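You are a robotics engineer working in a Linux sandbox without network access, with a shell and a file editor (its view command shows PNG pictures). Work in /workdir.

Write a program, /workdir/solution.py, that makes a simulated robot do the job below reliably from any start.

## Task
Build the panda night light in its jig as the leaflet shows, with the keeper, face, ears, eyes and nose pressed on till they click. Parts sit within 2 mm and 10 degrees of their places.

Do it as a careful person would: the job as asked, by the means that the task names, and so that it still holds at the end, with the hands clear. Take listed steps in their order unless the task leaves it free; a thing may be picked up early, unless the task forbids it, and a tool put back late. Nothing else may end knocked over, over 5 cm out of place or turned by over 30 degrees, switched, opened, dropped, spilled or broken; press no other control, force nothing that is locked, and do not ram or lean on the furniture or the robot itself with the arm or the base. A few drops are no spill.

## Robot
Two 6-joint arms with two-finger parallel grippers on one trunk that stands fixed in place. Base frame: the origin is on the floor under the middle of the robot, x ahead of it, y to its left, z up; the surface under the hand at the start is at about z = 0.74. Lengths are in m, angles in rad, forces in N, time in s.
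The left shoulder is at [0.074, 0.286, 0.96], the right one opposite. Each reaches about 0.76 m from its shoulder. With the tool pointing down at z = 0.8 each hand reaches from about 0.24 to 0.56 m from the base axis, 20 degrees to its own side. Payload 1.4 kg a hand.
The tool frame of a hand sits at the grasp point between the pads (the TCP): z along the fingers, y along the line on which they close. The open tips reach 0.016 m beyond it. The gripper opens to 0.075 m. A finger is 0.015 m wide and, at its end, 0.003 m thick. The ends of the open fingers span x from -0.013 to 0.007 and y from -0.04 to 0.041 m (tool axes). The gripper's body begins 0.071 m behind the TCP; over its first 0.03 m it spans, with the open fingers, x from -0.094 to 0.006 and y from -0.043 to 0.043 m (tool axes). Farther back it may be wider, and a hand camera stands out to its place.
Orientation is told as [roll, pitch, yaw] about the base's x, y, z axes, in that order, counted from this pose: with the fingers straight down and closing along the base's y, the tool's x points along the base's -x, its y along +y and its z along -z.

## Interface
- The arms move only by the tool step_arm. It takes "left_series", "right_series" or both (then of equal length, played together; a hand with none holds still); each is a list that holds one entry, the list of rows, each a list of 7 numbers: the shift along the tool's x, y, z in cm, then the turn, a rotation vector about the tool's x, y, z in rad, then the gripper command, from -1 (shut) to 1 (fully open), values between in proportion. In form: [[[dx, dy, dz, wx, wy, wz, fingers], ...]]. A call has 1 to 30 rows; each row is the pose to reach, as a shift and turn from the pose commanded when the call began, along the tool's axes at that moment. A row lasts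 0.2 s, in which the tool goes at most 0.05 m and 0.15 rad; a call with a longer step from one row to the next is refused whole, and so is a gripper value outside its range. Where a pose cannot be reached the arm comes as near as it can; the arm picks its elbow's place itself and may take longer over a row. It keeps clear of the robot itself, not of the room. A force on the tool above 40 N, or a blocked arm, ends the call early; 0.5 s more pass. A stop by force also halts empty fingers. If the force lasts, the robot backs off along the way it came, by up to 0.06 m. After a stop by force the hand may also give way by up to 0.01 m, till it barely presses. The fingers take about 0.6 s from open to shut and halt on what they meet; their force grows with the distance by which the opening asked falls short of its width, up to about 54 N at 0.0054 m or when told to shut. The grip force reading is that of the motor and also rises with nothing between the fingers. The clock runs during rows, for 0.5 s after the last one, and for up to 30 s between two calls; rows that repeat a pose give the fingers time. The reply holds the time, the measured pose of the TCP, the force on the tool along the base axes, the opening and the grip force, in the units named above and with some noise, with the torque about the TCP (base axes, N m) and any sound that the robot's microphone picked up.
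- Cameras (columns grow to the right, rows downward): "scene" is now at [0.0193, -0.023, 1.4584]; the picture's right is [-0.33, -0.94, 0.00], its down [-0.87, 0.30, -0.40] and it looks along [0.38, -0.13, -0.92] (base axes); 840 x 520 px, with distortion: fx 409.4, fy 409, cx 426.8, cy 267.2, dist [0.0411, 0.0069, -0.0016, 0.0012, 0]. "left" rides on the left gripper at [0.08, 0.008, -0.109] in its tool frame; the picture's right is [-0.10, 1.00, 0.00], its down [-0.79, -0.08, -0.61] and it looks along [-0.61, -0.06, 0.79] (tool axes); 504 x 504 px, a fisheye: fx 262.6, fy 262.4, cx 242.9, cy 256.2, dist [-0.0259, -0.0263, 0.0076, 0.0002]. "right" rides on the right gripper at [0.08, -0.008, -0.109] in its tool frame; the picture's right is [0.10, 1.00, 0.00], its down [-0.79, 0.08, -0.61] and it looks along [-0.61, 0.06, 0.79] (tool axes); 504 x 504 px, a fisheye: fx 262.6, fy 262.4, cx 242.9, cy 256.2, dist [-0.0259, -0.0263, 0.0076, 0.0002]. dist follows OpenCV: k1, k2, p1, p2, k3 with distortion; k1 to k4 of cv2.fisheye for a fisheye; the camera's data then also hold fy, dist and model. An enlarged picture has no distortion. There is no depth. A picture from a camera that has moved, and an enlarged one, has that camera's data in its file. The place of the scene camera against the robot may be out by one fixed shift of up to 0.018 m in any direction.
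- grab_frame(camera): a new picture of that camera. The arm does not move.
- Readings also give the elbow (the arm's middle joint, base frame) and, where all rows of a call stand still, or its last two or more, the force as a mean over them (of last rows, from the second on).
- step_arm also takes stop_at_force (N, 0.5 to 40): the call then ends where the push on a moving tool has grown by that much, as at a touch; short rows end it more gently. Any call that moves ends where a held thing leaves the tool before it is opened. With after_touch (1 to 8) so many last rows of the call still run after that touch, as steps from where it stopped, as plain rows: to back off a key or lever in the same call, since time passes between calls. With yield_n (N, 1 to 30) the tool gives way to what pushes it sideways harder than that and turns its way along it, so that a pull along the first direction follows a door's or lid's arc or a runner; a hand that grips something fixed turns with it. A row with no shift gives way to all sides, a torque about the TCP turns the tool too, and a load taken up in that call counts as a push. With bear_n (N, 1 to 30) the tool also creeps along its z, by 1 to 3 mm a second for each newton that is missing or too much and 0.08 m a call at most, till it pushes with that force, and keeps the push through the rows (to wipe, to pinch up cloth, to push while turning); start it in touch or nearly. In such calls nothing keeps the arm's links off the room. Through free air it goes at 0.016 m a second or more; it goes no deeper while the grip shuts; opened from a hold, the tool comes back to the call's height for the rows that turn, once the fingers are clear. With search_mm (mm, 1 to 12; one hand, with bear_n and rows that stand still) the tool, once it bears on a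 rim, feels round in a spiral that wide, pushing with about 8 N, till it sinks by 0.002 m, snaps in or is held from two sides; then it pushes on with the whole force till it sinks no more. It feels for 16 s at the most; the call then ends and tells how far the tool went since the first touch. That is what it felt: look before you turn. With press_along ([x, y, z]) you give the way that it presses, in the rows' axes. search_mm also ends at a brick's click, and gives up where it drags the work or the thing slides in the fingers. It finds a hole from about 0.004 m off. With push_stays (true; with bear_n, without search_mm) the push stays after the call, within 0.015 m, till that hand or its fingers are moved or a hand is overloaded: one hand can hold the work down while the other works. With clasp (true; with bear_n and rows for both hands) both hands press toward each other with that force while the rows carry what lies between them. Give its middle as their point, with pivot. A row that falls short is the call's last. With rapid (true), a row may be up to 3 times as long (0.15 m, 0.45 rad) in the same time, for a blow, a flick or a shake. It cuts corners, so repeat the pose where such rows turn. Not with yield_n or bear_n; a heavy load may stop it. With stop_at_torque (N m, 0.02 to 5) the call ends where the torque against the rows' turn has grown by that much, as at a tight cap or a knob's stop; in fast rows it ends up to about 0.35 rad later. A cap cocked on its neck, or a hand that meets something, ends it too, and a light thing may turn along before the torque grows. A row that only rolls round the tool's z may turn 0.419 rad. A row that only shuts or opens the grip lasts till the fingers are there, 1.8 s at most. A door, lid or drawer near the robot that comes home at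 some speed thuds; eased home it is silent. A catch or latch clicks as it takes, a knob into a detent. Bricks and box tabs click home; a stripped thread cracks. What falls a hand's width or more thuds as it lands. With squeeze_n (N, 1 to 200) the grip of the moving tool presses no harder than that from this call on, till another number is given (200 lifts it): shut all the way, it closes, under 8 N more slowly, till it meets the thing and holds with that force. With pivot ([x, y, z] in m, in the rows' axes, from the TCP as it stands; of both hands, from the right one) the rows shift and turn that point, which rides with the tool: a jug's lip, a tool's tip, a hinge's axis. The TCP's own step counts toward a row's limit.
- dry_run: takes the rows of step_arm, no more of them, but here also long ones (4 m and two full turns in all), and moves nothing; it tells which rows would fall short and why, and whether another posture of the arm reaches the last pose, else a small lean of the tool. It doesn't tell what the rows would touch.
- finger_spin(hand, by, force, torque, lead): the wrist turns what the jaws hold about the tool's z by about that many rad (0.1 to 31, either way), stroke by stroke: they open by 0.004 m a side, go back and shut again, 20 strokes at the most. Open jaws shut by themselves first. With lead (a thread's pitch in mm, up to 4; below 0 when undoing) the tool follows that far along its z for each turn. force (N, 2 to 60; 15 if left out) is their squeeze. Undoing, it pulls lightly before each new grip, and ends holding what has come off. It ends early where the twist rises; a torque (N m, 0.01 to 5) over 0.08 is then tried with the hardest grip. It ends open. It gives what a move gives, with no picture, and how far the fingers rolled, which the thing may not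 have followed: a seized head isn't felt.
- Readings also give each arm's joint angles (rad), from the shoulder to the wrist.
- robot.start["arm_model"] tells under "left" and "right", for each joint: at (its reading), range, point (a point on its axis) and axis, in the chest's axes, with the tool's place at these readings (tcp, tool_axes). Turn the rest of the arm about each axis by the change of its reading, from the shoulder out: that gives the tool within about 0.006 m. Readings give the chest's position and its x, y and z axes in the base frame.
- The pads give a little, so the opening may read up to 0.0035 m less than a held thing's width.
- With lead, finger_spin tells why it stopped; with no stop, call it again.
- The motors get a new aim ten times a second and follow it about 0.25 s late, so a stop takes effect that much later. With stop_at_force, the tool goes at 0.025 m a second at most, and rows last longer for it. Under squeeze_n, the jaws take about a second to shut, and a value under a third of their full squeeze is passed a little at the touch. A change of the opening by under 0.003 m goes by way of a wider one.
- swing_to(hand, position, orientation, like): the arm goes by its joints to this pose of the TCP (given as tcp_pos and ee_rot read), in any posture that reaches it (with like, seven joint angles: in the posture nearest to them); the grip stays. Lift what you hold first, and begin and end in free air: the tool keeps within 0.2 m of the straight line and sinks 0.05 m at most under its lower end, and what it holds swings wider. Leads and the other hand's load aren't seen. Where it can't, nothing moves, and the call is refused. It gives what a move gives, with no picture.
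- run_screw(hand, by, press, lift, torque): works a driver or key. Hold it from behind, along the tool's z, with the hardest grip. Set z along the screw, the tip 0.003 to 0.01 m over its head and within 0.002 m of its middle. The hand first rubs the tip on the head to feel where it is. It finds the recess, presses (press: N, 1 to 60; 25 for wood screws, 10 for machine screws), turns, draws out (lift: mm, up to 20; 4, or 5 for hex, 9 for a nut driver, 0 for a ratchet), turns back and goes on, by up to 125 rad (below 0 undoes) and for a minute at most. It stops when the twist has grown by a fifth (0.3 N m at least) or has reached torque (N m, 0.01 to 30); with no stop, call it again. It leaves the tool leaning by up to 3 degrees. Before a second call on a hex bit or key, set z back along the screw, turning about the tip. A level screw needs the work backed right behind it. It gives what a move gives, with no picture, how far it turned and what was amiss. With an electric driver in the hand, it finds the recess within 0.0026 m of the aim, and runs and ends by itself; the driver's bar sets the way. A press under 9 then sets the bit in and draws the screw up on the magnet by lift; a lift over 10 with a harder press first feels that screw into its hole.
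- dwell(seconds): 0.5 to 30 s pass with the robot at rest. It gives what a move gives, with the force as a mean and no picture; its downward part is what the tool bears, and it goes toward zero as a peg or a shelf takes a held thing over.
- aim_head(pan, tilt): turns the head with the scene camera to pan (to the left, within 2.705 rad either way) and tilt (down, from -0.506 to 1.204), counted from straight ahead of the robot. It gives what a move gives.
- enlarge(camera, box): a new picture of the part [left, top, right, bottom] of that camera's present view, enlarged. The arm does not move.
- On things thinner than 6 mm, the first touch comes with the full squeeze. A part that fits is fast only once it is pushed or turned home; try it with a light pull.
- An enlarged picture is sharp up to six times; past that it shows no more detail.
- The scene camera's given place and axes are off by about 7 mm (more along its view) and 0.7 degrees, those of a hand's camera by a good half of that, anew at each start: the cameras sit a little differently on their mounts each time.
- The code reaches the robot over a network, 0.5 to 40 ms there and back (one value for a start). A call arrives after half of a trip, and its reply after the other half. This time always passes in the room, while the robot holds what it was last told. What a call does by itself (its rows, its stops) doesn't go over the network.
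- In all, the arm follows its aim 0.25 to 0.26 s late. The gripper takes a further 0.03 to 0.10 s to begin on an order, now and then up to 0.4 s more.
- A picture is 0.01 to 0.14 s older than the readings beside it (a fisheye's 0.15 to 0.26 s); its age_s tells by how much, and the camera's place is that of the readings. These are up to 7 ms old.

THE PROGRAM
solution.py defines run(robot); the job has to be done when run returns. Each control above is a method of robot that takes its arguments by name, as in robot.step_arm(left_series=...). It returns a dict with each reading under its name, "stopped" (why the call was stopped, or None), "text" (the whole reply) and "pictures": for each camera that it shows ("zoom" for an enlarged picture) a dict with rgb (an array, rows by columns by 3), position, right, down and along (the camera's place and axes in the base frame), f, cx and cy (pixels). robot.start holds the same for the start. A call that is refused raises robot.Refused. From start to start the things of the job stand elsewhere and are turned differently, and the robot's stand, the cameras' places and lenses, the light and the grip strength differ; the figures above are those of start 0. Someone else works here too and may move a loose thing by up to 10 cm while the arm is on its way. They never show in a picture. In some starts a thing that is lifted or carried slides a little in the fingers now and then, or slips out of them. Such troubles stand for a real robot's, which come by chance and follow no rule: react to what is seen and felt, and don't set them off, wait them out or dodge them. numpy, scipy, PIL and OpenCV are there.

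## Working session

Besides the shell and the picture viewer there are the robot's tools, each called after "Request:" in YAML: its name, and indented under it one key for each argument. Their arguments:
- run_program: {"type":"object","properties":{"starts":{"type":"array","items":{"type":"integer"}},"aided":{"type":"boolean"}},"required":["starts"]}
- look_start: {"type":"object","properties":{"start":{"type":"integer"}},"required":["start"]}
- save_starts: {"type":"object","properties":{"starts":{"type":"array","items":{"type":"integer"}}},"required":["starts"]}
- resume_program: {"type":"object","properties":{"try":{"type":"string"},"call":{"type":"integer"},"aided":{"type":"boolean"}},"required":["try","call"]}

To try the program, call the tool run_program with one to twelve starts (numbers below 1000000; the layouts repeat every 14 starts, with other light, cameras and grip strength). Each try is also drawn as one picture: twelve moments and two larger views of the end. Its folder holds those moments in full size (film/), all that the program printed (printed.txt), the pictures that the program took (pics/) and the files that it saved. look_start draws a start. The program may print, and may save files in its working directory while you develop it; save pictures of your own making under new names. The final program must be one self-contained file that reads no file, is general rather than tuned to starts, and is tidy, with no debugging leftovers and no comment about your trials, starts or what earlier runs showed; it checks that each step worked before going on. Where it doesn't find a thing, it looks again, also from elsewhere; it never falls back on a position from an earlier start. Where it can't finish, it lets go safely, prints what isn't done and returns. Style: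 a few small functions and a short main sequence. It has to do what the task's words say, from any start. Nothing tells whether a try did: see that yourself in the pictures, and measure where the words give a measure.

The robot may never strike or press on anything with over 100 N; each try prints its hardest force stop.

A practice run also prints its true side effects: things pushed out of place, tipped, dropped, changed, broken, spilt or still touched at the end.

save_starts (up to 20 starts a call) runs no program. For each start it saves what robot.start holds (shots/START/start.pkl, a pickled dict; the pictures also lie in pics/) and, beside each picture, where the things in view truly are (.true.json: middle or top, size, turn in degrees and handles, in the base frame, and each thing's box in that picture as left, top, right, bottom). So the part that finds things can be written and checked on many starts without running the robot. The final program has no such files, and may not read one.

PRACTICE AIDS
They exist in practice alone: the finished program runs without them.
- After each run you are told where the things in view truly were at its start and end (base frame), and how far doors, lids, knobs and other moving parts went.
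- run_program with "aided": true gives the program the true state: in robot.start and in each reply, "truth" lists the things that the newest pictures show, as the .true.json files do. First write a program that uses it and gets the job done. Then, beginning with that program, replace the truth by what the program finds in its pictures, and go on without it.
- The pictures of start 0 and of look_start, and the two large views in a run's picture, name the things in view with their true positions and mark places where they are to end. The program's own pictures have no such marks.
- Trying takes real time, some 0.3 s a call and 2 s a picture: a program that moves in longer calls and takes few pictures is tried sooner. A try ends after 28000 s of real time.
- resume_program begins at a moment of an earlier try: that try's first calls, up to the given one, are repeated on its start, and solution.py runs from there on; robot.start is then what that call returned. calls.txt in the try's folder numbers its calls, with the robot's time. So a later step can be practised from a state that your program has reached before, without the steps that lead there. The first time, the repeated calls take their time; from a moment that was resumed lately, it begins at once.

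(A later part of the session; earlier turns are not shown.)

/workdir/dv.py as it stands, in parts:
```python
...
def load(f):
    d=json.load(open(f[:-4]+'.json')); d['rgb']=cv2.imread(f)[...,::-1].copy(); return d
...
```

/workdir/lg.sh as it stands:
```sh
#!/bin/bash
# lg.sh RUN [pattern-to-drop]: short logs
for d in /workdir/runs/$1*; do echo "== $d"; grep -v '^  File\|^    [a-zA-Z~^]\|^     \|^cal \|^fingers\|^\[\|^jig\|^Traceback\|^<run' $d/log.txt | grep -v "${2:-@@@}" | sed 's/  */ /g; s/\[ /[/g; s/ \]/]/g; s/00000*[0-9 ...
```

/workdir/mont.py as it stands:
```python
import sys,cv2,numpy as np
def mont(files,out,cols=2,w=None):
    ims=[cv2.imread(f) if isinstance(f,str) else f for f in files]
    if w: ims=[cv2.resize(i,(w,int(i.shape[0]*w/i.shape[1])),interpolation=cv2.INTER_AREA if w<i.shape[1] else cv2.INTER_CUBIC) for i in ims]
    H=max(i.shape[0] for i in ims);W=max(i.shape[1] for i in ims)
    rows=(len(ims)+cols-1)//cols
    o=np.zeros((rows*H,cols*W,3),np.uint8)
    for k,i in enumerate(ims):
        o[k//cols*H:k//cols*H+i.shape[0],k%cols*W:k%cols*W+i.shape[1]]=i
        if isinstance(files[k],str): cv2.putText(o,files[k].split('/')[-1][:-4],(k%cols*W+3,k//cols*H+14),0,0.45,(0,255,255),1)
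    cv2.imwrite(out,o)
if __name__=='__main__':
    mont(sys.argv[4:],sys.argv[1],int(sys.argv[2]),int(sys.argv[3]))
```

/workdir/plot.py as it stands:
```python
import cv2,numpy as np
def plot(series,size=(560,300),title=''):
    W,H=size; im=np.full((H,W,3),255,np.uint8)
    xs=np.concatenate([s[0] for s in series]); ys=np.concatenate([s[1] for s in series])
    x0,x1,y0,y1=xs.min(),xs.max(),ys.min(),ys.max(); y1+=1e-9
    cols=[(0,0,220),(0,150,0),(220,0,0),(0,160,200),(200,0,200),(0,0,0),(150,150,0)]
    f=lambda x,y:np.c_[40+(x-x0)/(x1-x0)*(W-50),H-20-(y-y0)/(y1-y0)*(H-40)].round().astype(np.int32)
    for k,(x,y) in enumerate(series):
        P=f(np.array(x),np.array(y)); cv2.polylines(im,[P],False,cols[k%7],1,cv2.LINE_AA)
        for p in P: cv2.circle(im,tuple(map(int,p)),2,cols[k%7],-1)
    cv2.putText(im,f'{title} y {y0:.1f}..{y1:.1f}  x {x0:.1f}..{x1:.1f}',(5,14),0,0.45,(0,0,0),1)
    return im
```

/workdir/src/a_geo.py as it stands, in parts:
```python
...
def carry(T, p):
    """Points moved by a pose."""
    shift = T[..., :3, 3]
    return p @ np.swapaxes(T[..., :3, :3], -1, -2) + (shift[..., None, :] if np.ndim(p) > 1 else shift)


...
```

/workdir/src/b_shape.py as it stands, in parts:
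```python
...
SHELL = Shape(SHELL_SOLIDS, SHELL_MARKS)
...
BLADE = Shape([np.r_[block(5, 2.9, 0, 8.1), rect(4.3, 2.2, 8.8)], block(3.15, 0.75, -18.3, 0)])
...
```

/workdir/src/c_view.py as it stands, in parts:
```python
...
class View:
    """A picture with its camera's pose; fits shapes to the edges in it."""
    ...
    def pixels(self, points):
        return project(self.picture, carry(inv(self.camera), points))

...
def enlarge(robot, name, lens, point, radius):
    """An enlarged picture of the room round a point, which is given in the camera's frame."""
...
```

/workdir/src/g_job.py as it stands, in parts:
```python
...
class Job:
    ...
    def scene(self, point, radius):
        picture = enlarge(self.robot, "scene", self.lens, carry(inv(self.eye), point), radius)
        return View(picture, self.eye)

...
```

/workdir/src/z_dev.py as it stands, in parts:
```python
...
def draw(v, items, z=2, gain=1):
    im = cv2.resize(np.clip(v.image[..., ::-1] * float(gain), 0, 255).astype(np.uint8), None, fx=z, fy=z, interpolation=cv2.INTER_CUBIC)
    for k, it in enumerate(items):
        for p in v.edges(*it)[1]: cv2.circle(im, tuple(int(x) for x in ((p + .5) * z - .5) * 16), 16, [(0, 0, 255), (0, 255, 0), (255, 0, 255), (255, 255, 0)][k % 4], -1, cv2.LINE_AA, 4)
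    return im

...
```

```bash
cd /workdir; ./lg.sh 022 '^seen' | cut -c1-150
```

```text
== /workdir/runs/022_start5
inspect left blade [0.6] [8.66 133.68 -0.92] tilt 0
PLAN blade 4.0 left True lean [15.05 15.] grip [0.04 0. 18.86] 0.0058 endtilt 0 t 102.2
 pick 0.73 [-1.98 1.94 -0.05 0.02 0.05 -1.] 0.0108
 gap 0.005 0.0058 28.7
 sight [0.67 0.6 0.73] held [-1.06 0.41 -0.62 0.13 0.06 0.08] seat [1.08 2.01 0.57] part [0.15 -2.16 24.5 -0.14 -0.36 -0.6] 0.7
 sight [0.81 0.6 0.71] held [-0.34 0.01 -0.15 0.37 0.54 0.16] seat [0.85 2.48 -0.07] part [0.88 -0.67 20.28 -0.54 0.61 -0.03] 3.7
 PECK 0 left [-0.22 0.56 -8.07] miss [0.61 -0.78 1.98] shift [0. 0. 0.]
 sight [0.8 0.59 0.71] held [-0.55 0.01 -0.22 0.58 -1.92 0.04] seat [0.9 2.41 0.06] part [-1.58 0.1 20.16 -0.77 -1.73 -0.08] 1.5
 PECK 1 left [-0.02 0.26 -5.92] miss [-1.1 -0.06 1.87] shift [-2.2 0.71 1.98]
 sight [0.77 0.58 0.7] held [-0.42 -0.02 -0.19 0.34 -0.54 0.07] seat [0.97 2.69 -1.61] part [-2.6 0.07 20.01 -0.6 -0.55 0.06] 1.7
 PECK 2 left [0.41 -0.07 -4.45] miss [-2.52 -0.01 1.71] shift [-2.65 0.79 1.87]
 sight [0.76 0.58 0.7] held [-0.33 0.06 -0.13 0.36 0.89 0.3] seat [1.06 2.08 0.22] part [-2.46 0.51 18.5 -0.19 1.3 -0.22] 1.5
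 PECK 3 left [0.25 0.38 -5.04] miss [-2.93 0.5 0.21] shift [-2.32 0.84 1.71]
 sight [0.73 0.59 0.72] held [-0.34 0.16 -0.15 0.68 0.98 0.11] seat [0.56 3.01 0.44] part [-0.1 -0.61 25.31 -0.75 1.13 -0.14] 0.0
 sight [0.79 0.59 0.71] held [-0.66 -0.04 -0.48 0.41 -0.18 0.06] seat [0.67 2.5 0.11] part [-0.77 0.26 20.81 -0.67 -0.15 -0.14] 4.0
 PECK 4 left [0.09 0.91 -8.11] miss [-0.81 0.12 2.51] shift [-0.97 0.6 0.21]
 sight [0.8 0.58 0.7] held [-0.22 -0.04 -0.12 0.33 -1.21 0.2] seat [0.86 2.61 0.09] part [-2.34 0.55 20.01 -0.52 -1.07 -0.35] 1.7
 PECK 5 left [0.26 0.58 -6.06] miss [-2.07 0.47 1.71] shift [-1.7 0.58 2.]
 sight [0.72 0.59 0.69] held [-0.03 -0.07 -0.02 0.34 0.05 0.26] seat [0.68 2.57 0.16] part [-2.44 0.45 17.44 -0.5 0.14 -0.39] 1.1
 PECK 6 left [0.71 0.48 -3.91] miss [-2.57 0.38 -0.86] shift [-1.62 0.38 1.71]
 sight [0.84 0.58 0.7] held [-0.06 -0.03 0.06 0.31 0.35 0.28] seat [0.96 2.32 -0.24] part [0.36 -0.98 20.16 -0.73 0.15 -0.35] 2.9
 PECK 7 left [-0.23 1.78 -9.07] miss [0.24 -1.15 1.87] shift [0.15 0.17 -0.86]
 sight [0.76 0.6 0.71] held [0.03 0.01 -0.01 0.16 1.14 0.14] seat [0.37 2.9 0.49] part [-2.03 1.2 26. -0.25 1.15 -0.19] -1.2
 sight [0.85 0.57 0.7] held [-0.02 -0.04 -0. 0.27 0.28 0.16] seat [0.81 2.53 -0.17] part [-1.08 1.62 20.17 -0.22 0.24 -0.31] 1.9
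 PECK 8 left [-0.27 -0.33 -6.23] miss [-1.23 1.63 1.88] shift [-1.03 0.79 1.87]
 sight [0.78 0.58 0.7] held [-0.44 -0.03 -0.38 0.27 0.33 0.15] seat [0.75 2.33 0.21] part [-1.15 0.68 20.5 -0.28 0.55 -0.14] 2.8
 PECK 9 left [-0.66 -0.23 -6.51] miss [-1.4 0.67 2.2] shift [-1.51 0.01 1.88]
 sight [0.75 0.59 0.71] held [0.02 -0.05 -0. 0.12 0.36 0.26] seat [0.91 2.56 -0.74] part [-2.76 0.33 18.51 -0.14 0.63 -0.21] 0.3
 PECK 10 left [-0.14 -0.13 -4.02] miss [-3.03 0.37 0.21] shift [-1.97 -0.29 2.]
 sight [0.84 0.58 0.7] held [-0.01 -0. -0.09 0.24 -0.26 0.15] seat [0.74 2.45 0.1] part [-0.95 -0.35 20.08 -0.39 -0.26 -0.56] 2.5
 PECK 11 left [-0.15 0.18 -7.87] miss [-0.94 -0.41 1.78] shift [-0.58 -0.48 0.21]
TROUBLE the blade does not go in
inspect left blade [0.48] [8.27 96.92 -1.01] tilt 0
inspect right blade [0.64] [9.45 99.31 -1.] tilt 0
PLAN blade 3.6 right True lean [22.52 22.5] grip [3.53 0. 18.7] 0.01 endtilt 0 t 288.9
 pick 0.66 [0.09 -1.54 0.63 -0.02 0. 0.61] 0.026
 gap 0.009 0.01 35.6
 sight [0.79 0.38 0.36] held [-0.07 -0.21 -0.06 0.45 0.14 -0.15] seat [1. -4.18 -1.36] part [1.29 25.69 33.57 5.98 0.54 1.6] 6.3
 sight [0.79 0.3 0.26] held [-0.02 0.03 -0.06 -0.04 -0.13 0.06] seat [0.05 -2.24 -4.39] part [6.73 17.69 32.13 6.12 -1.4 0.49] 10.9
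 PECK 0 left [-5.72 -18.07 -17.23] miss [7.45 19.47 13.94] shift [0. 0. 0.]
 sight [0.48 0.2 0.19] held [-1.41 0.2 -1.03 0.31 0.87 -0.2] seat [2.92 -4.3 -4.36] part [-14.81 -35.77 26.61 -3.89 0.58 -1.32] 15.6
TROUBLE the jig is not to be seen from the hand
inspect left blade [0.34] [-163.2 56.07 -25.6] tilt 104
inspect right blade [0.4] [-159. 60.89 -28.91] tilt 89
PLAN blade 50.3 left False lean [1.2 7.] grip [3. 0. 15.] 0.01 endtilt 97 t 412.5
 pick 0.49 [1.98 0.14 -0.01 5.72 0.63 0.76] 0.026
TROUBLE the fingers do not get round the blade
== /workdir/runs/022_start8
inspect left blade [0.71] [6.66 134.66 -0.43] tilt 0
PLAN blade 2.2 left True lean [7.5 7.5] grip [-0.48 -0. 18.97] 0.0058 endtilt 0 t 101.2
 pick 0.75 [0.16 1.04 0.16 0.11 -0.01 0.8] 0.0127
 gap 0.0049 0.0058 28.8
 sight [0.76 0.65 0.76] held [-0.48 0.26 -0.15 0.77 -0.86 0.02] seat [0.97 0.8 1.43] part [-1.11 -0.81 23.05 -0.67 -1.17 -0.2] -0.4
 sight [0.85 0.56 0.74] held [-0.07 0.02 0.01 0.46 -1.47 -0.14] seat [1.11 0.53 1.12] part [0.04 -0.15 17.08 -0.59 -1.77 0.25] 0.1
 PECK 0 left [-0.18 0.02 -5.73] miss [0.48 -0.41 -1.21] shift [0. 0. 0.]
 sight [0.37 0.48 0.7] held [0. 0.06 0.04 -0.01 -0.24 -0.03] seat [1.04 1.48 -0.06] part [-0.63 0.36 1.56 -0.03 -0.34 0.26] 4.1
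 PECK 1 left [0.2 -0.22 -3.02] miss [-0.66 0.31 -16.74] shift [0.38 0.3 -1.21]
 press 8 [400.71 -34.94 791.12] [-5.0, 4.4, 10.7]
 sight [0.38 0.49 0.7] held [0.03 0.07 0.08 0. 0.08 -0.07] seat [1.01 2.26 -0.91] part [-0.64 0.36 1.5 -0.06 0. 0.3] 10.7
DONE blade 0 157.9
inspect left blade [0.56] [9.49 96.36 -0.7] tilt 0
PLAN blade 1.9 right True lean [0.26 0.26] grip [-4. -0. 19.] 0.01 endtilt 0 t 92.9
 pick 0.66 [2.8 2.24 1.06 -0.07 0.06 -1.83] 0.026
 text 203.2 stopped in row 5 (right hand): the held thing left the tool; the commanded pose is now the measured one
TROUBLE the right arm met something
inspect right blade [0.34] [31.66 -149.35 -12.37] tilt 123
inspect right blade [0.39] [35.79 -165.15 -3.49] tilt 27
inspect left blade [0.47] [-8.81 7.47 19.31] tilt 59
inspect right blade [0.36] [4.26 3.31 15.26] tilt 73
PLAN blade 6.1 left False lean [29.3 30.] grip [-3. 0. 11.46] 0.0058 endtilt 0 t 291.3
 pick 0.35 [-1.07 0.36 -3.06 -0.25 -4.26 -0.27] 0.0148
TROUBLE the blade is not where it was
inspect right blade [0.37] [31.08 -142.39 -12.76] tilt 69
inspect right blade [0.36] [35.94 -165.2 -3.46] tilt 27
inspect left blade [0.36] [4.75 13.89 11.31] tilt 0
inspect right blade [0.44] [-2.11 2.92 14.56] tilt 70
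PLAN blade 6.7 right True lean [47.28 22.5] grip [-5.53 0. 16.7] 0.01 endtilt 0 t 395.8
 pick -0.1 [2.06 -2.4 -4.81 0.17 0.7 -0.38] 0.019
TROUBLE the blade is not where it was
== /workdir/runs/022_start9
inspect left blade [0.59] [9.55 96.62 -0.63] tilt 0
PLAN blade 1.4 left True lean [0.26 0.26] grip [-1. 0. 19.] 0.01 endtilt 0 t 95.5
 pick 0.65 [1.53 1.4 -0.18 0.11 0.15 -1.56] 0.026
 gap 0.0089 0.01 27.8
 sight [0.71 0.56 0.65] held [-0.06 0.09 0.04 0.31 -0.31 -0.23] seat [-0.44 -0.5 0.68] part [-1.09 -1.1 23.88 -0.78 0.88 0.25] 1.5
 sight [0.54 0.48 0.65] held [-0.01 -0.21 0.17 0.22 -0.19 -0.06] seat [-1.65 -0.31 0.52] part [-0.51 0.12 -0.27 -0.12 0.05 -0.71] 5.9
 PECK 0 left [-0.55 -0.3 -0.22] miss [-0.39 0.19 -18.57] shift [0. 0. 0.]
 press 8 [341.03 2.34 794.51] [1.4, 0.1, 11.7]
 sight [0.57 0.48 0.66] held [-0.03 0.33 0.24 0.21 -0.37 -0.11] seat [-2.02 0.05 -0.1] part [0.06 0.12 -0.36 -0.29 0.01 -0.64] 11.7
DONE blade 0 144.1
inspect left blade [0.61] [9.59 134.57 -0.88] tilt 0
PLAN blade 1.4 left True lean [0.26 0.26] grip [-1. 0. 19.] 0.01 endtilt 0 t 159.3
 pick 0.7 [1.24 1.72 0.05 0.08 0.19 -1.62] 0.026
 gap 0.0088 0.01 34.4
 sight [0.85 0.5 0.55] held [0.35 0.06 0.3 0.1 -0.47 0.01] seat [0.51 1.22 0.96] part [-1.46 -1.71 22.76 0.1 1.14 -0.53] 0.8
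 sight [0.81 0.5 0.64] held [-0.07 0.11 0.07 0.22 -0.15 0.04] seat [0.66 0.91 0.61] part [-0.82 -0.77 17.73 -1.02 -0.33 -0.84] 2.1
 PECK 0 left [-0.2 -0.05 -5.98] miss [-0.57 -0.99 -0.57] shift [0. 0. 0.]
 sight [0.72 0.57 0.64] held [-0.07 -0.02 -0.06 -0.07 -1.22 -0.03] seat [0.32 1.06 0.61] part [-0.73 0.09 15.1 -2.23 -0.27 0.13] 0.8
 PECK 1 left [0.21 -0.68 -3.92] miss [-0.44 -0.48 -3.19] shift [0.43 0.5 -0.57]
 press 8 [341.1 -10.62 794.49] [3.2, -2.3, 7.9]
 sight [0.7 0.53 0.61] held [-0.06 -0.06 0.05 -0.03 -1.78 -0.07] seat [-1.85 0.32 0.57] part [-0.48 -0.48 0.02 -2.84 -0.04 0.36] 7.9
DONE blade 0 226.2
inspect left keeper [0.75] [54.5 39.41 -21.04] tilt 1
PLAN keeper 4.4 left True lean [7.21 7.5] grip [1.23 0. 18.85] 0.0168 endtilt 0 t 242.4
 pick 0.64 [-2.98 -0.66 5.24 0.1 0.33 -1.1] 0.0218
 gap 0.0168 0.0168 28.1
 sight [0.56 0.55 0.68] held [0.3 0.23 0.25 0.29 1.19 0.54] seat [-1.45 -0.88 1.73] part [0.42 -0.35 12.41 0.86 1.21 -0.43] 0.3
 sight [0.69 0.55 0.69] held [-1.52 0.01 -0.92 0.39 0.23 0.03] seat [-1.34 -1.18 1.23] part [-2.85 -2.4 13.34 -0.08 0.08 -0.03] 2.8
 PECK 0 left [1.81 0.25 -10.24] miss [-2.71 -2.34 4.54] shift [0. 0. 0.]
 sight [0.65 0.55 0.68] held [-0.06 -0.03 -0.01 0.21 0.01 0.16] seat [-0.94 -1.61 1.28] part [0.83 0.43 9.48 -0.65 -0.58 -0.39] -0.7
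 PECK 1 left [0.14 1.88 -5.27] miss [0.93 0.47 0.69] shift [2.24 2.67 2.]
 sight [0.63 0.46 0.56] held [-1.44 0.08 -0.74 0.13 0.74 0.14] seat [-1.49 -1.33 1.93] part [-0.45 0.48 5.2 0.88 0.84 -0.64] 0.2
 PECK 2 left [1.1 0.29 -2.42] miss [-0.17 0.42 -3.59] shift [1.79 2.6 0.69]
 text 304.4 heard: snap
 press 10 [340.76 -5.39 796.77] [2.7, -1.7, 12.3]
 sight [0.67 0.46 0.59] held [-1.65 0.03 -0.81 0.27 -2.49 -0.17] seat [-2.37 -0.83 0.54] part [-0.04 0.81 3.83 -2.49 0.68 -0.47] 12.3
DONE keeper 1 309.7
inspect left circuit board [0.9] [-71.16 131.39 -12.22] tilt 1
PLAN circuit board 0.6 left True lean [0.61 0.26] grip [-4. 0. 18.88] 0.0131 endtilt 0 t 324.2
 pick 0.8 [-1.08 -0.22 0.52 0.16 -0.19 0.17] 0.0201
 gap 0.0128 0.0131 25.6
 sight [0.66 0.43 0.51] held [0.67 0.05 -0.09 -0.15 0.28 -0.4] seat [-1.14 -0.64 0.59] part [0.62 -0.12 11.07 0.38 0.85 0.24] 2.1
 sight [0.67 0.42 0.51] held [0.15 -0.01 -0.23 -0.23 -0.02 -0.23] seat [-1.57 -0.62 0.59] part [-0.24 -0.19 0.65 0.34 0.01 0.09] 4.8
 PECK 0 left [-0.25 -0.44 -1.47] miss [-0.11 -0.2 -4.34] shift [0. 0. 0.]
 press 8 [339.57 -1.87 807.01] [3.7, -3.0, 14.4]
 sight [0.67 0.43 0.51] held [0.2 -0.01 -0.24 -0.29 0.49 -0.31] seat [-2.36 -0.73 0.18] part [-0.23 -0.19 0.37 0.91 -0.02 0.2] 14.4
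DONE circuit board 0 385.3
inspect left face [1.02] [-122.01 -178.76 -18.15] tilt 0
TROUBLE no way to take the face
```

View /workdir/runs/022_start5/film.png

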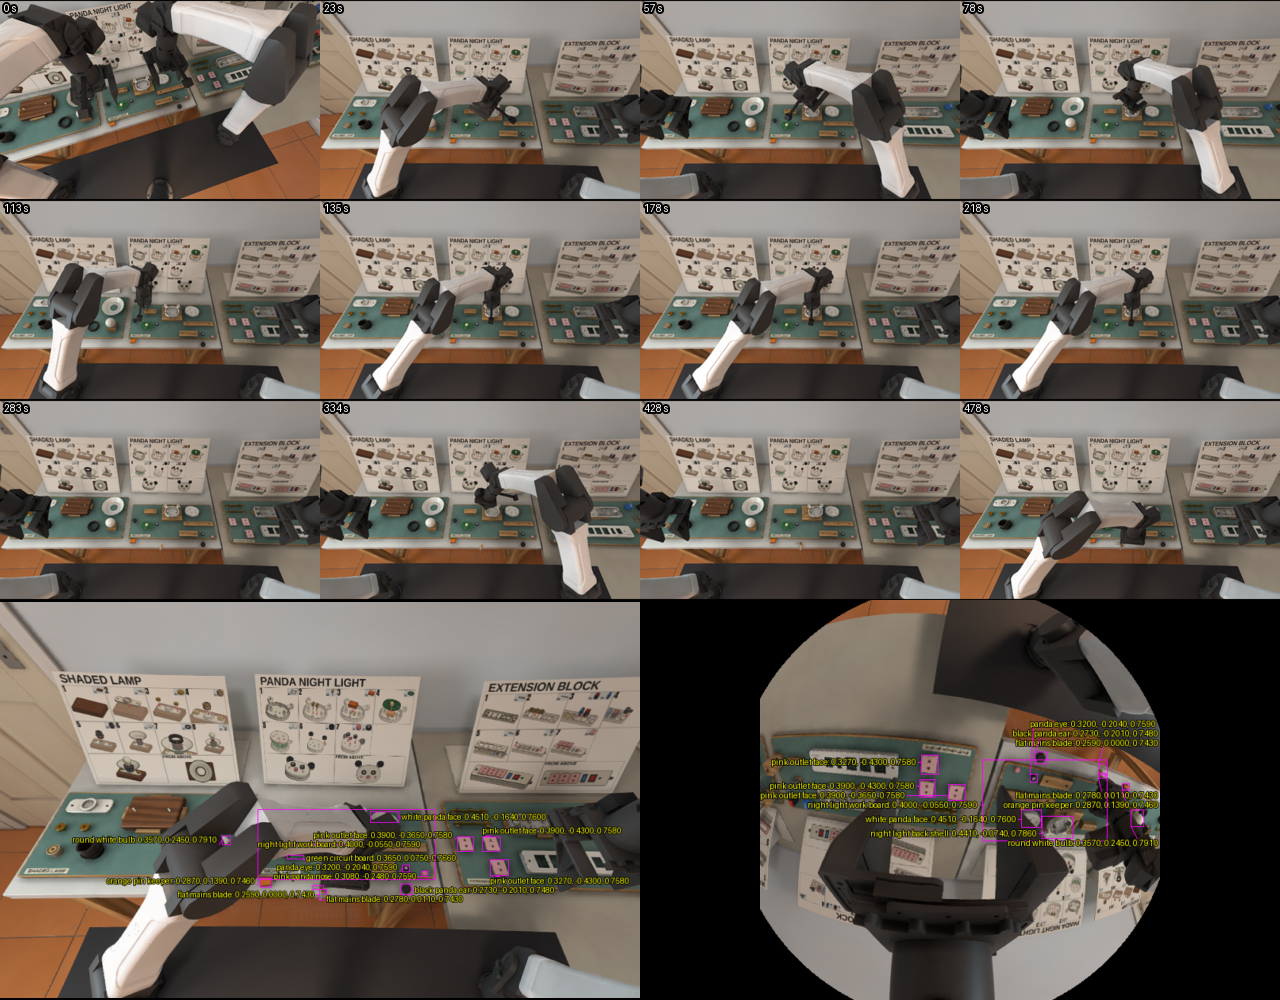

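```bash
cd /workdir; ls runs/022_start5 | tr '\n' ' ' | sed 's/v[0-9]*_[a-z]*.pkl //g'; echo; ls runs/022_start8 | tr '\n' ' '| sed 's/v[0-9]*_[a-z]*.pkl //g'; echo; grep -n -A14 'PLAN blade 3.6' runs/022_start5/log.txt | cut -c1-170; grep -A14 'PLAN blade 1.9' runs/022_start8/log.txt | cut -c1-170
```

```text
calls.txt film film.png log.txt pics printed.txt solution.py v001_fingers.jpg v002_fingers.jpg v003_inspect.jpg v004_pick.jpg v005_sight.jpg v006_sight.jpg v007_sight.jpg v008_sight.jpg v009_sight.jpg v010_sight.jpg v011_sight.jpg v012_sight.jpg v013_sight.jpg v014_sight.jpg v015_sight.jpg v016_sight.jpg v017_sight.jpg v018_sight.jpg v019_sight.jpg v020_inspect.jpg v021_inspect.jpg v022_pick.jpg v023_sight.jpg v024_sight.jpg v025_sight.jpg v026_inspect.jpg v027_inspect.jpg v028_pick.jpg 
calls.txt film film.png log.txt pics printed.txt solution.py v001_fingers.jpg v002_fingers.jpg v003_inspect.jpg v004_pick.jpg v005_sight.jpg v006_sight.jpg v007_sight.jpg v008_sight.jpg v009_inspect.jpg v010_pick.jpg v011_inspect.jpg v012_inspect.jpg v013_scan.jpg v014_inspect.jpg v015_inspect.jpg v016_pick.jpg v017_inspect.jpg v018_inspect.jpg v019_scan.jpg v020_inspect.jpg v021_inspect.jpg v022_pick.jpg 
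106:PLAN blade 3.6 right True lean [22.52 22.5 ] grip [ 3.53  0.   18.7 ] 0.01 endtilt 0 t 288.9
107-    down [ 0.72  1.66  1.84  0.26 -0.09 -0.15] [ 1.  0. -7.  2. -2.  4.]
108-    down [-1.07 -0.62 -1.38 -0.02  0.24  0.31] [-1.  1.  4.  0. -4. -5.]
109-    down [-0.67  0.18 -1.38 -0.12  0.26  0.03] [ 1.  5. -5.  5. -1.  1.]
110-    down [ 0.23  0.99  0.59 -0.04 -0.07  0.18] [ 2.  3. -8.  5.  1. -2.]
111-    crept [-0.38 -0.13  0.07 -0.    0.03  0.03]
112-  pick 0.66 [ 0.09 -1.54  0.63 -0.02  0.    0.61] 0.026000000000000002
113-    down [ 0.2  -0.52  1.24  0.24 -0.33 -0.1 ] [ -1. -11.  17. -13.   1.   1.]
114-  gap 0.009 0.01 35.6
115-    down [ -3.09 -22.95  -5.55  -4.39   1.53  -1.86] [-20.   3.   4.  55.  54.  -0.]
116-    down [-10.61 -20.29 -10.6   -4.77   2.57  -1.18] [-8.  8. 13. 59. 51.  0.]
117-    down [ -3.72 -21.04  -7.05  -4.9    0.87  -1.18] [-10.   3.  10.  46.  66.  -6.]
118-    down [ -2.42 -20.    -7.2   -5.42   0.55  -1.37] [-6.  8.  0. 48. 79. -1.]
119-    crept [-0.4  -0.17  0.21  0.07  0.01 -0.02]
120-  sight [0.79 0.38 0.36] held [-0.07 -0.21 -0.06  0.45  0.14 -0.15] seat [ 1.   -4.18 -1.36] part [ 1.29 25.69 33.57  5.98  0.54  1.6 ] 6.3
PLAN blade 1.9 right True lean [0.26 0.26] grip [-4. -0. 19.] 0.01 endtilt 0 t 92.9
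    down [ 1.38  0.95  2.56  0.49 -0.26 -0.16] [-2. -6.  1. -3. -2.  1.]
    down [-0.53  0.95  0.11 -0.03  0.02  0.2 ] [ 2.  2. -5.  3.  0. -1.]
    crept [ 0.2   0.6   0.23 -0.06 -0.06  0.08]
  pick 0.66 [ 2.8   2.24  1.06 -0.07  0.06 -1.83] 0.026000000000000002
    down [-0.42  0.07  1.09 -0.21 -0.23  0.08] [ 3. -2.  1.  2.  6.  1.]
   text 203.2 stopped in row 5 (right hand): the held thing left the tool; the commanded pose is now the measured one
TROUBLE the right arm met something
    down [ 0.19 -0.62  4.15 -0.06 -0.47  0.06] [ -1. -15.   4.   3.   1.  -2.]
    down [ 1.9  -0.34  0.19 -0.19 -0.08 -0.09] [ 1.  4. -8.  3.  3.  2.]
    down [-0.13 -0.69  0.47  0.1  -0.01 -0.1 ] [-3. -2.  1.  1. -2. -1.]
    down [ 0.1   0.14 -4.78 -0.08 -0.02 -0.15] [  1.  11.   5. -17.   1.   4.]
seen white[-98, 33]4000 black[-137, -56]33 gold[31, -151]58 black[-167, -234]96 pink[34, 195]148 black[-159, -304]176 black[-15, -183]190 black[79, -5]268 black[37, -121]
    crept [-1.11  0.64  0.2  -0.02  0.04  0.02]
inspect right blade [0.34] [  31.66 -149.35  -12.37] tilt 123
```

```bash
cd /workdir; ls runs/022_start5/film; python3 mont.py /tmp/m.png 3 520 runs/022_start5/v0{06,08,09,13,22,23}_*.jpg; grep -n 'right' runs/022_start5/calls.txt | sed -n '30,48p' | cut -c1-110
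```

```text
00_0s.png
01_23s.png
02_57s.png
03_78s.png
04_113s.png
05_135s.png
06_178s.png
07_218s.png
08_283s.png
09_334s.png
10_428s.png
11_478s.png
```

View /tmp/m.png

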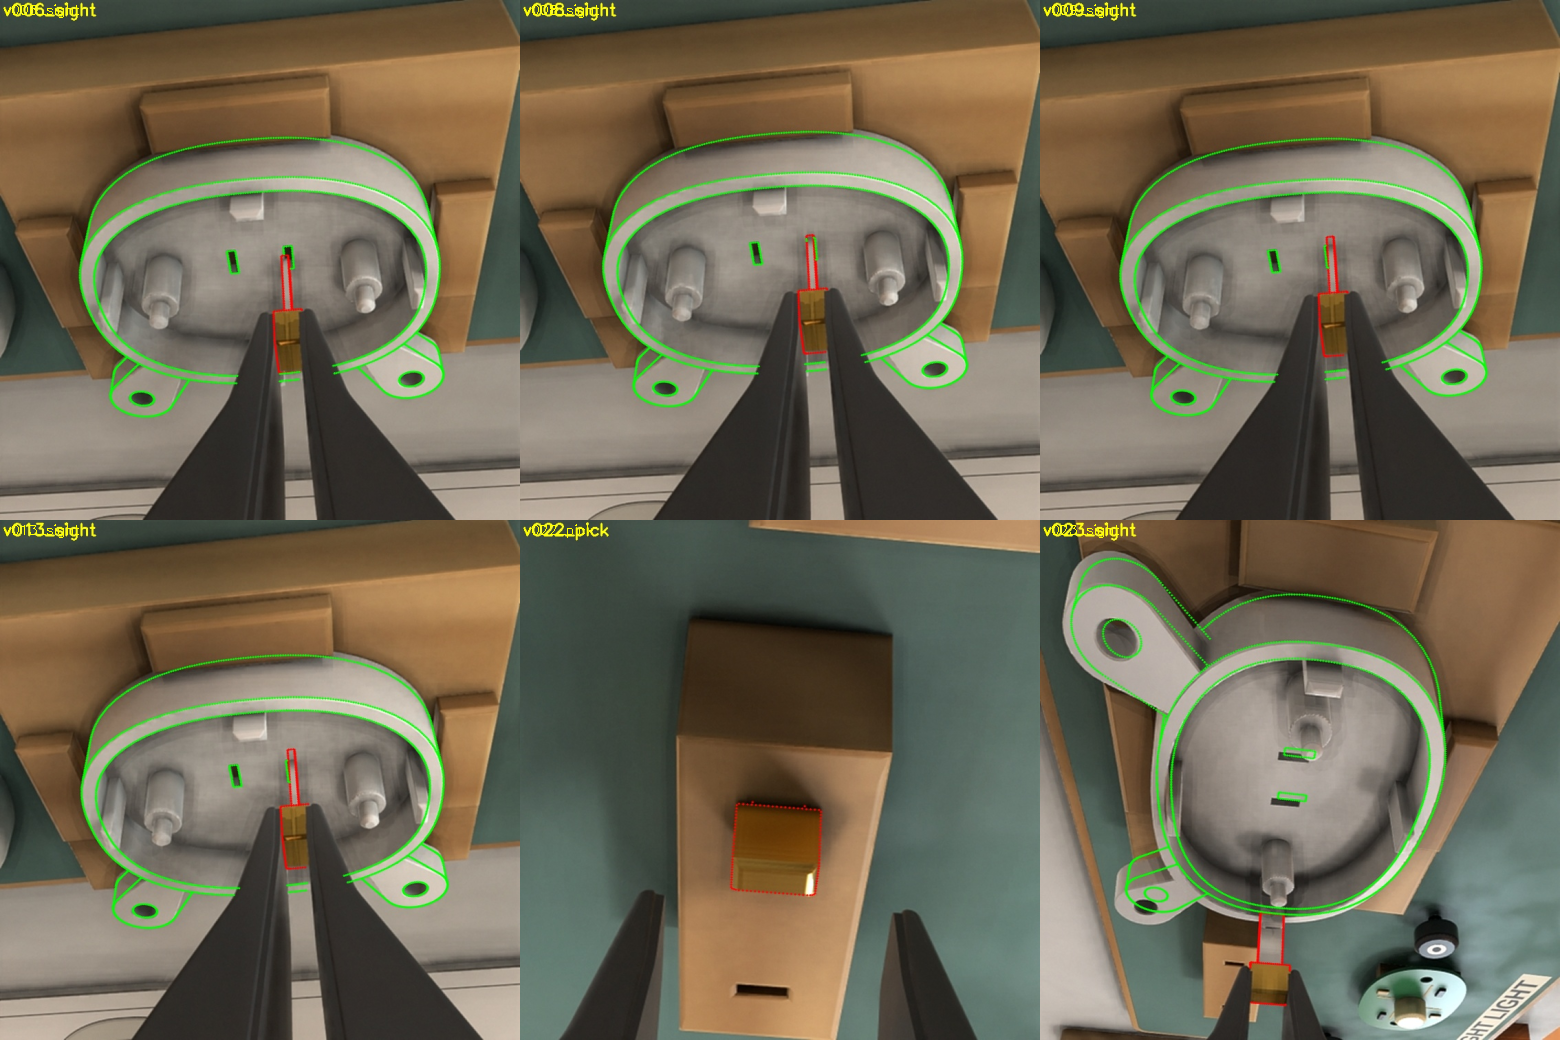

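```bash
cd /workdir; cat > t11.py <<'E'
from dv import *
import sys,pickle
run=sys.argv[1]; ims=[]
for n in sys.argv[2:]:
    import glob
    pic,cam,Ts=pickle.load(open(glob.glob(f'runs/{run}/v{int(n):03d}_*.pkl')[0],'rb'))
    v=View(pic,cam); c=v.pixels(carry(Ts[0],Z*-.010)[None])[0].astype(int)
    a=cv2.resize(pic['rgb'][...,::-1],None,fx=4,fy=4,interpolation=cv2.INTER_CUBIC)
    b=draw(v,[(BLADE,Ts[0]),(SHELL,Ts[1])],4)
    x,y=c*4; crop=lambda im:im[max(y-220,0):y+300,max(x-65,0):x+65]
    ims.append(np.hstack([crop(a),crop(b)]))
cv2.imwrite('/tmp/m.png',np.hstack(ims))
E
python3 t11.py 022_start5 5 6 8 9 13 18
```

```text
(no output)
```

View /tmp/m.png

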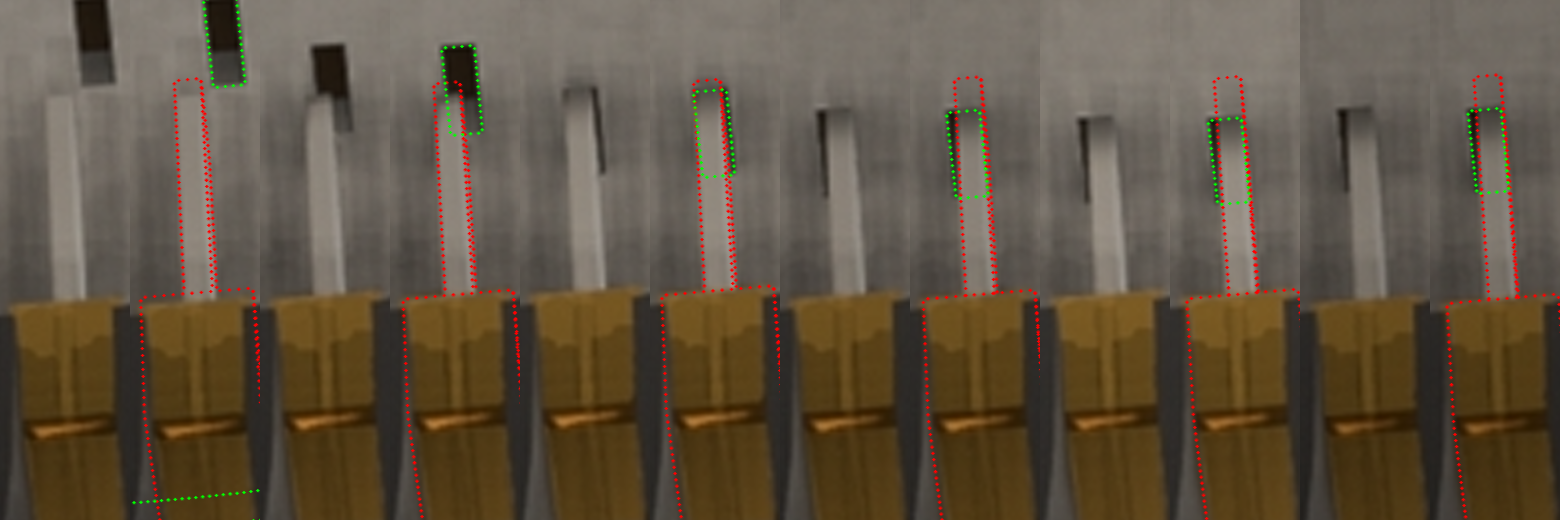

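```bash
cd /workdir; ls runs/022_start9/*.jpg | sed 's/.*\///' | tr '\n' ' '; python3 mont.py /tmp/m.png 4 400 runs/022_start9/v0{16,17,19,20,23,25,26}_*.jpg runs/022_start8/v010_pick.jpg; awk '$0 ~ /20[0-9]\./ || $0 ~ /19[0-9]\./' runs/022_start8/calls.txt | cut -c1-200 | head
```

```text
v001_fingers.jpg v002_fingers.jpg v003_inspect.jpg v004_pick.jpg v005_sight.jpg v006_sight.jpg v007_sight.jpg v008_inspect.jpg v009_pick.jpg v010_sight.jpg v011_sight.jpg v012_sight.jpg v013_sight.jpg v014_inspect.jpg v015_pick.jpg v016_sight.jpg v017_sight.jpg v018_sight.jpg v019_sight.jpg v020_sight.jpg v021_inspect.jpg v022_pick.jpg v023_sight.jpg v024_sight.jpg v025_sight.jpg v026_inspect.jpg 68 192.2 s step_arm
69 195.5 s step_arm
70 195.5 s enlarge
71 199.3 s step_arm
72 200.1 s step_arm
73 201.8 s step_arm
74 203.2 s step_arm
75 205.2 s step_arm
```

View /tmp/m.png

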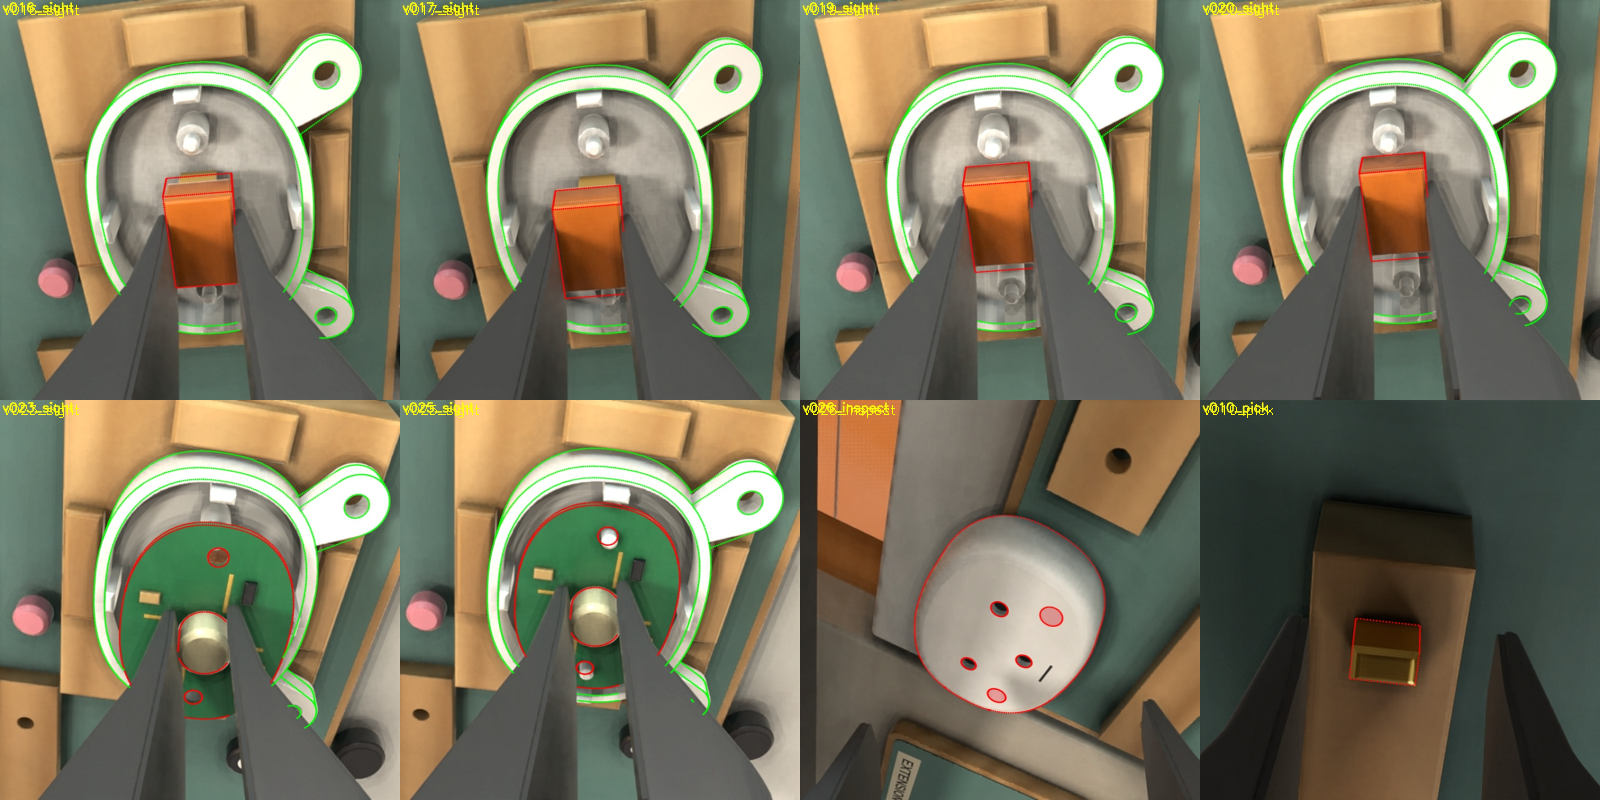

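```bash
cd /workdir; python3 mont.py /tmp/m.png 4 400 runs/022_start8/v0{11,17,14}_*.jpg runs/022_start5/v0{26,27,28}_*.jpg runs/022_start5/v0{03,20}_*.jpg
```

```text
(no output)
```

View /tmp/m.png

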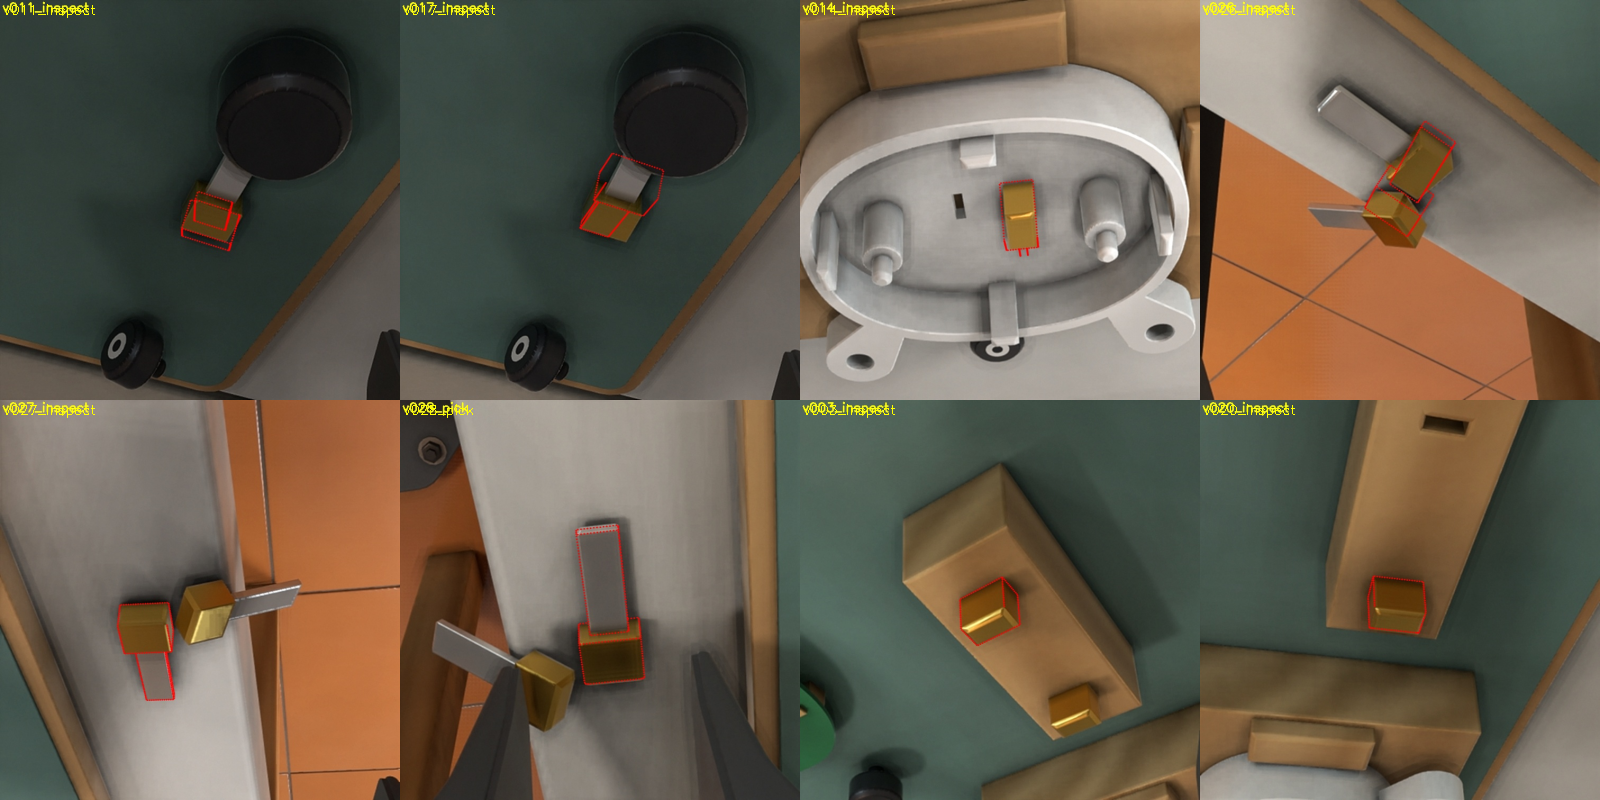

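```bash
cd /workdir
cat t7.py; cat tab.py; ls shots | tr '\n' ' '; python3 - <<'E'
import json,glob
d=json.load(open(sorted(glob.glob('/workdir/shots/2/pics/*scene.true.json'))[0]))
d=d if isinstance(d,list) else d.get('things',d)
for t in d:
    if 'keeper' in t['name'] or 'eye' in t['name']: print(t)
E
```

```text
from dv import *
ims=[]
def setup(st):
    d=pickle.load(open(f'runs/014_start{st}/log.pkl','rb')); p=d['zooms'][1]; v=View(p,camera_pose(p))
    sc, T = v.fit(JIG, v.sweep(JIG, d['T'], grid(span(.01,.001),span(.01,.001),[0]), 2*MM)[1], spread(10,10,1,3))
    b=[t for t in d['truth'] if 'green circuit' in t['name']][0]['centre']; J=pose([b[0]+.07,b[1]-.13,.772]); D=J@inv(T)
    v=View(d['full'],D@camera_pose(d['full']))
    s,L=max((v.sweep(LEAFLET,J@spot(150,0,-32)@turn(Z,a*DEG),grid(span(.08,.004),span(.1,.005),[0]),6*MM) for a in span(12,2)),key=lambda r:r[0])
    return d,D,Bench(J,L)
if __name__=='__main__':
  for st in(14,16,18,20,21,24,25,26,27):
    d,D,B=setup(st); v=View(d['zooms'][0],D@camera_pose(d['zooms'][0])); t=time.time(); bl=B.blobs(v); t=time.time()-t
    im=draw(v,[],1)
    for p,P,a in bl:
        u=v.pixels(P).astype(int); cv2.circle(im,tuple(u),3,(0,255,255),-1); cv2.putText(im,f'{p[:2]}{a}',tuple(u+[8,0]),0,.6,(255,255,0),2)
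    ims.append(im)
  print(t); mont(ims,'m.png',3)
import json,sys,glob
for s in (sys.argv[1:] or range(14)):
    seen={}
    for c in ['scene','left','right']:
        for t in json.load(open(f'shots/{s}/pics/000_{c}.true.json'))['things']:
            seen[(t['name'],tuple(t['centre']))]=t
    print('---',s)
    for k,t in sorted(seen.items()):
        if any(w in k[0] for w in ['panda','night','keeper','mains','circuit']):
            print(f"{k[0]:26s}",t['centre'],t['size'],t['yaw'],t['tilt'],t['foot_top_z'],[x for x in t if x not in('name','centre','size','yaw','tilt','foot_top_z','box')])
0 1 10 11 12 13 14 15 16 2 29 3 4 5 6 7 8 9 {'name': 'orange pin keeper', 'centre': [0.29, -0.027, 0.752], 'size': [0.026, 0.017, 0.012], 'yaw': 53.0, 'tilt': 28, 'foot_top_z': [0.74, 0.765], 'box': [383, 321, 399, 334]}
{'name': 'panda eye', 'centre': [0.45, -0.346, 0.748], 'size': [0.016, 0.016, 0.014], 'yaw': 1.0, 'tilt': 90, 'foot_top_z': [0.737, 0.759], 'box': [511, 215, 518, 222]}
{'name': 'panda eye', 'centre': [0.281, -0.098, 0.747], 'size': [0.016, 0.016, 0.014], 'yaw': 172.0, 'tilt': 0, 'foot_top_z': [0.74, 0.754], 'box': [424, 317, 433, 326]}
```

```bash
cd /workdir; cat > solution.py <<'E'
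import cv2
def run(robot):
    s=robot.start
    print(s['text'][:300]); print({k:s[k] for k in s if 'right' in k and ('gap' in k or 'force' in k)})
    p=robot.enlarge(camera='right',box=[150,200,350,400])['pictures']['zoom']; cv2.imwrite('a.png',p['rgb'][...,::-1])
    r=robot.dwell(seconds=1); print(r['right_finger_gap'], r['right_gripper_force'], [(t['name'],t['centre'],t['tilt']) for t in r.get('truth',[]) if 'blade' in t['name']])
E
```

```text
(no output)
```

Request:
resume_program:
  try: "022_start8"
  call: 74
  aided: true

```text
start 8: the program ran to its end; ended at 205 s after 2 calls; force stops 0; side effects: panda pin is still touched; picture: runs/023_start8/film.png
truly, at the start (base frame, m): green circuit board middle [0.315, 0.075, 0.766], turned -90.0 degrees; flat mains blade middle [0.395, 0.079, 0.766], turned -90.0 degrees; flat mains blade middle [0.395, 0.041, 0.766], turned -90.0 degrees; orange pin keeper middle [0.471, 0.157, 0.746], turned 12.0 degrees; white panda face middle [0.292, -0.022, 0.76], turned -143.0 degrees; black panda ear middle [0.239, -0.272, 0.748], turned -32.0 degrees; black panda ear middle [0.417, -0.174, 0.761], turned -66.0 degrees; panda eye middle [0.368, -0.237, 0.759], turned -60.0 degrees; panda eye middle [0.463, -0.06, 0.747], turned -104.0 degrees; pink panda nose middle [0.416, 0.139, 0.759], turned -49.0 degrees; black shade ring middle [0.31, 0.345, 0.758], turned -90.0 degrees; night light back shell middle [0.391, -0.055, 0.783], turned -90.0 degrees; shaded lamp work board middle [0.375, 0.46, 0.757], turned -90.0 degrees; night light work board middle [0.35, -0.055, 0.759], turned -90.0 degrees; lamp plinth middle [0.425, 0.46, 0.769], turned -90.0 degrees; round white bulb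 middle [0.307, 0.245, 0.791], turned -90.0 degrees
truly, at the end (base frame, m): green circuit board middle [0.315, 0.075, 0.766], turned -90.0 degrees; flat mains blade middle [0.386, -0.049, 0.77], turned -90.0 degrees; flat mains blade middle [0.395, 0.041, 0.767], turned -90.0 degrees; orange pin keeper middle [0.471, 0.157, 0.746], turned 12.0 degrees; white panda face middle [0.292, -0.022, 0.76], turned -143.0 degrees; black panda ear middle [0.239, -0.272, 0.748], turned -32.0 degrees; black panda ear middle [0.417, -0.174, 0.761], turned -66.0 degrees; panda eye middle [0.368, -0.237, 0.759], turned -60.0 degrees; panda eye middle [0.463, -0.06, 0.747], turned -104.0 degrees; pink panda nose middle [0.416, 0.139, 0.759], turned -49.0 degrees; night light back shell middle [0.391, -0.055, 0.783], turned -90.0 degrees; night light work board middle [0.35, -0.055, 0.759], turned -90.0 degrees; round white bulb middle [0.307, 0.245, 0.791], turned -90.0 degrees; enamel lamp shade middle [0.425, 0.265, 0.763], turned -90.0 degrees; night light leaflet middle [0.636, -0.031, 0.873], turned -88.0 degrees; black shade ring middle [0.31, 0.345, 0.758], turned -90.0 degrees
time: 203.2
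left_tcp_pos: [0.2052, 0.3998, 1.0199]
left_ee_rot: [-0.007, -0.014, -0.016]
left_contact_force: [0.3, 0.4, 0.9]
left_ft_torque: [-0.02, 0.04, 0.04]
left_finger_gap: 0.0749
left_gripper_force: 0.0
left_joint angles: [-0.494, -0.218, 0.0, 1.859, 1.492, 1.559, -0.51]
left_elbow: [0.0261, 0
{'right_contact_force': [0.5, -0.3, 0.4], 'right_finger_gap': 0.0095, 'right_gripper_force': 32.0}
0.0089 30.1 [('flat mains blade', [0.386, -0.049, 0.77], 0), ('flat mains blade', [0.395, 0.041, 0.767], 3)]
```

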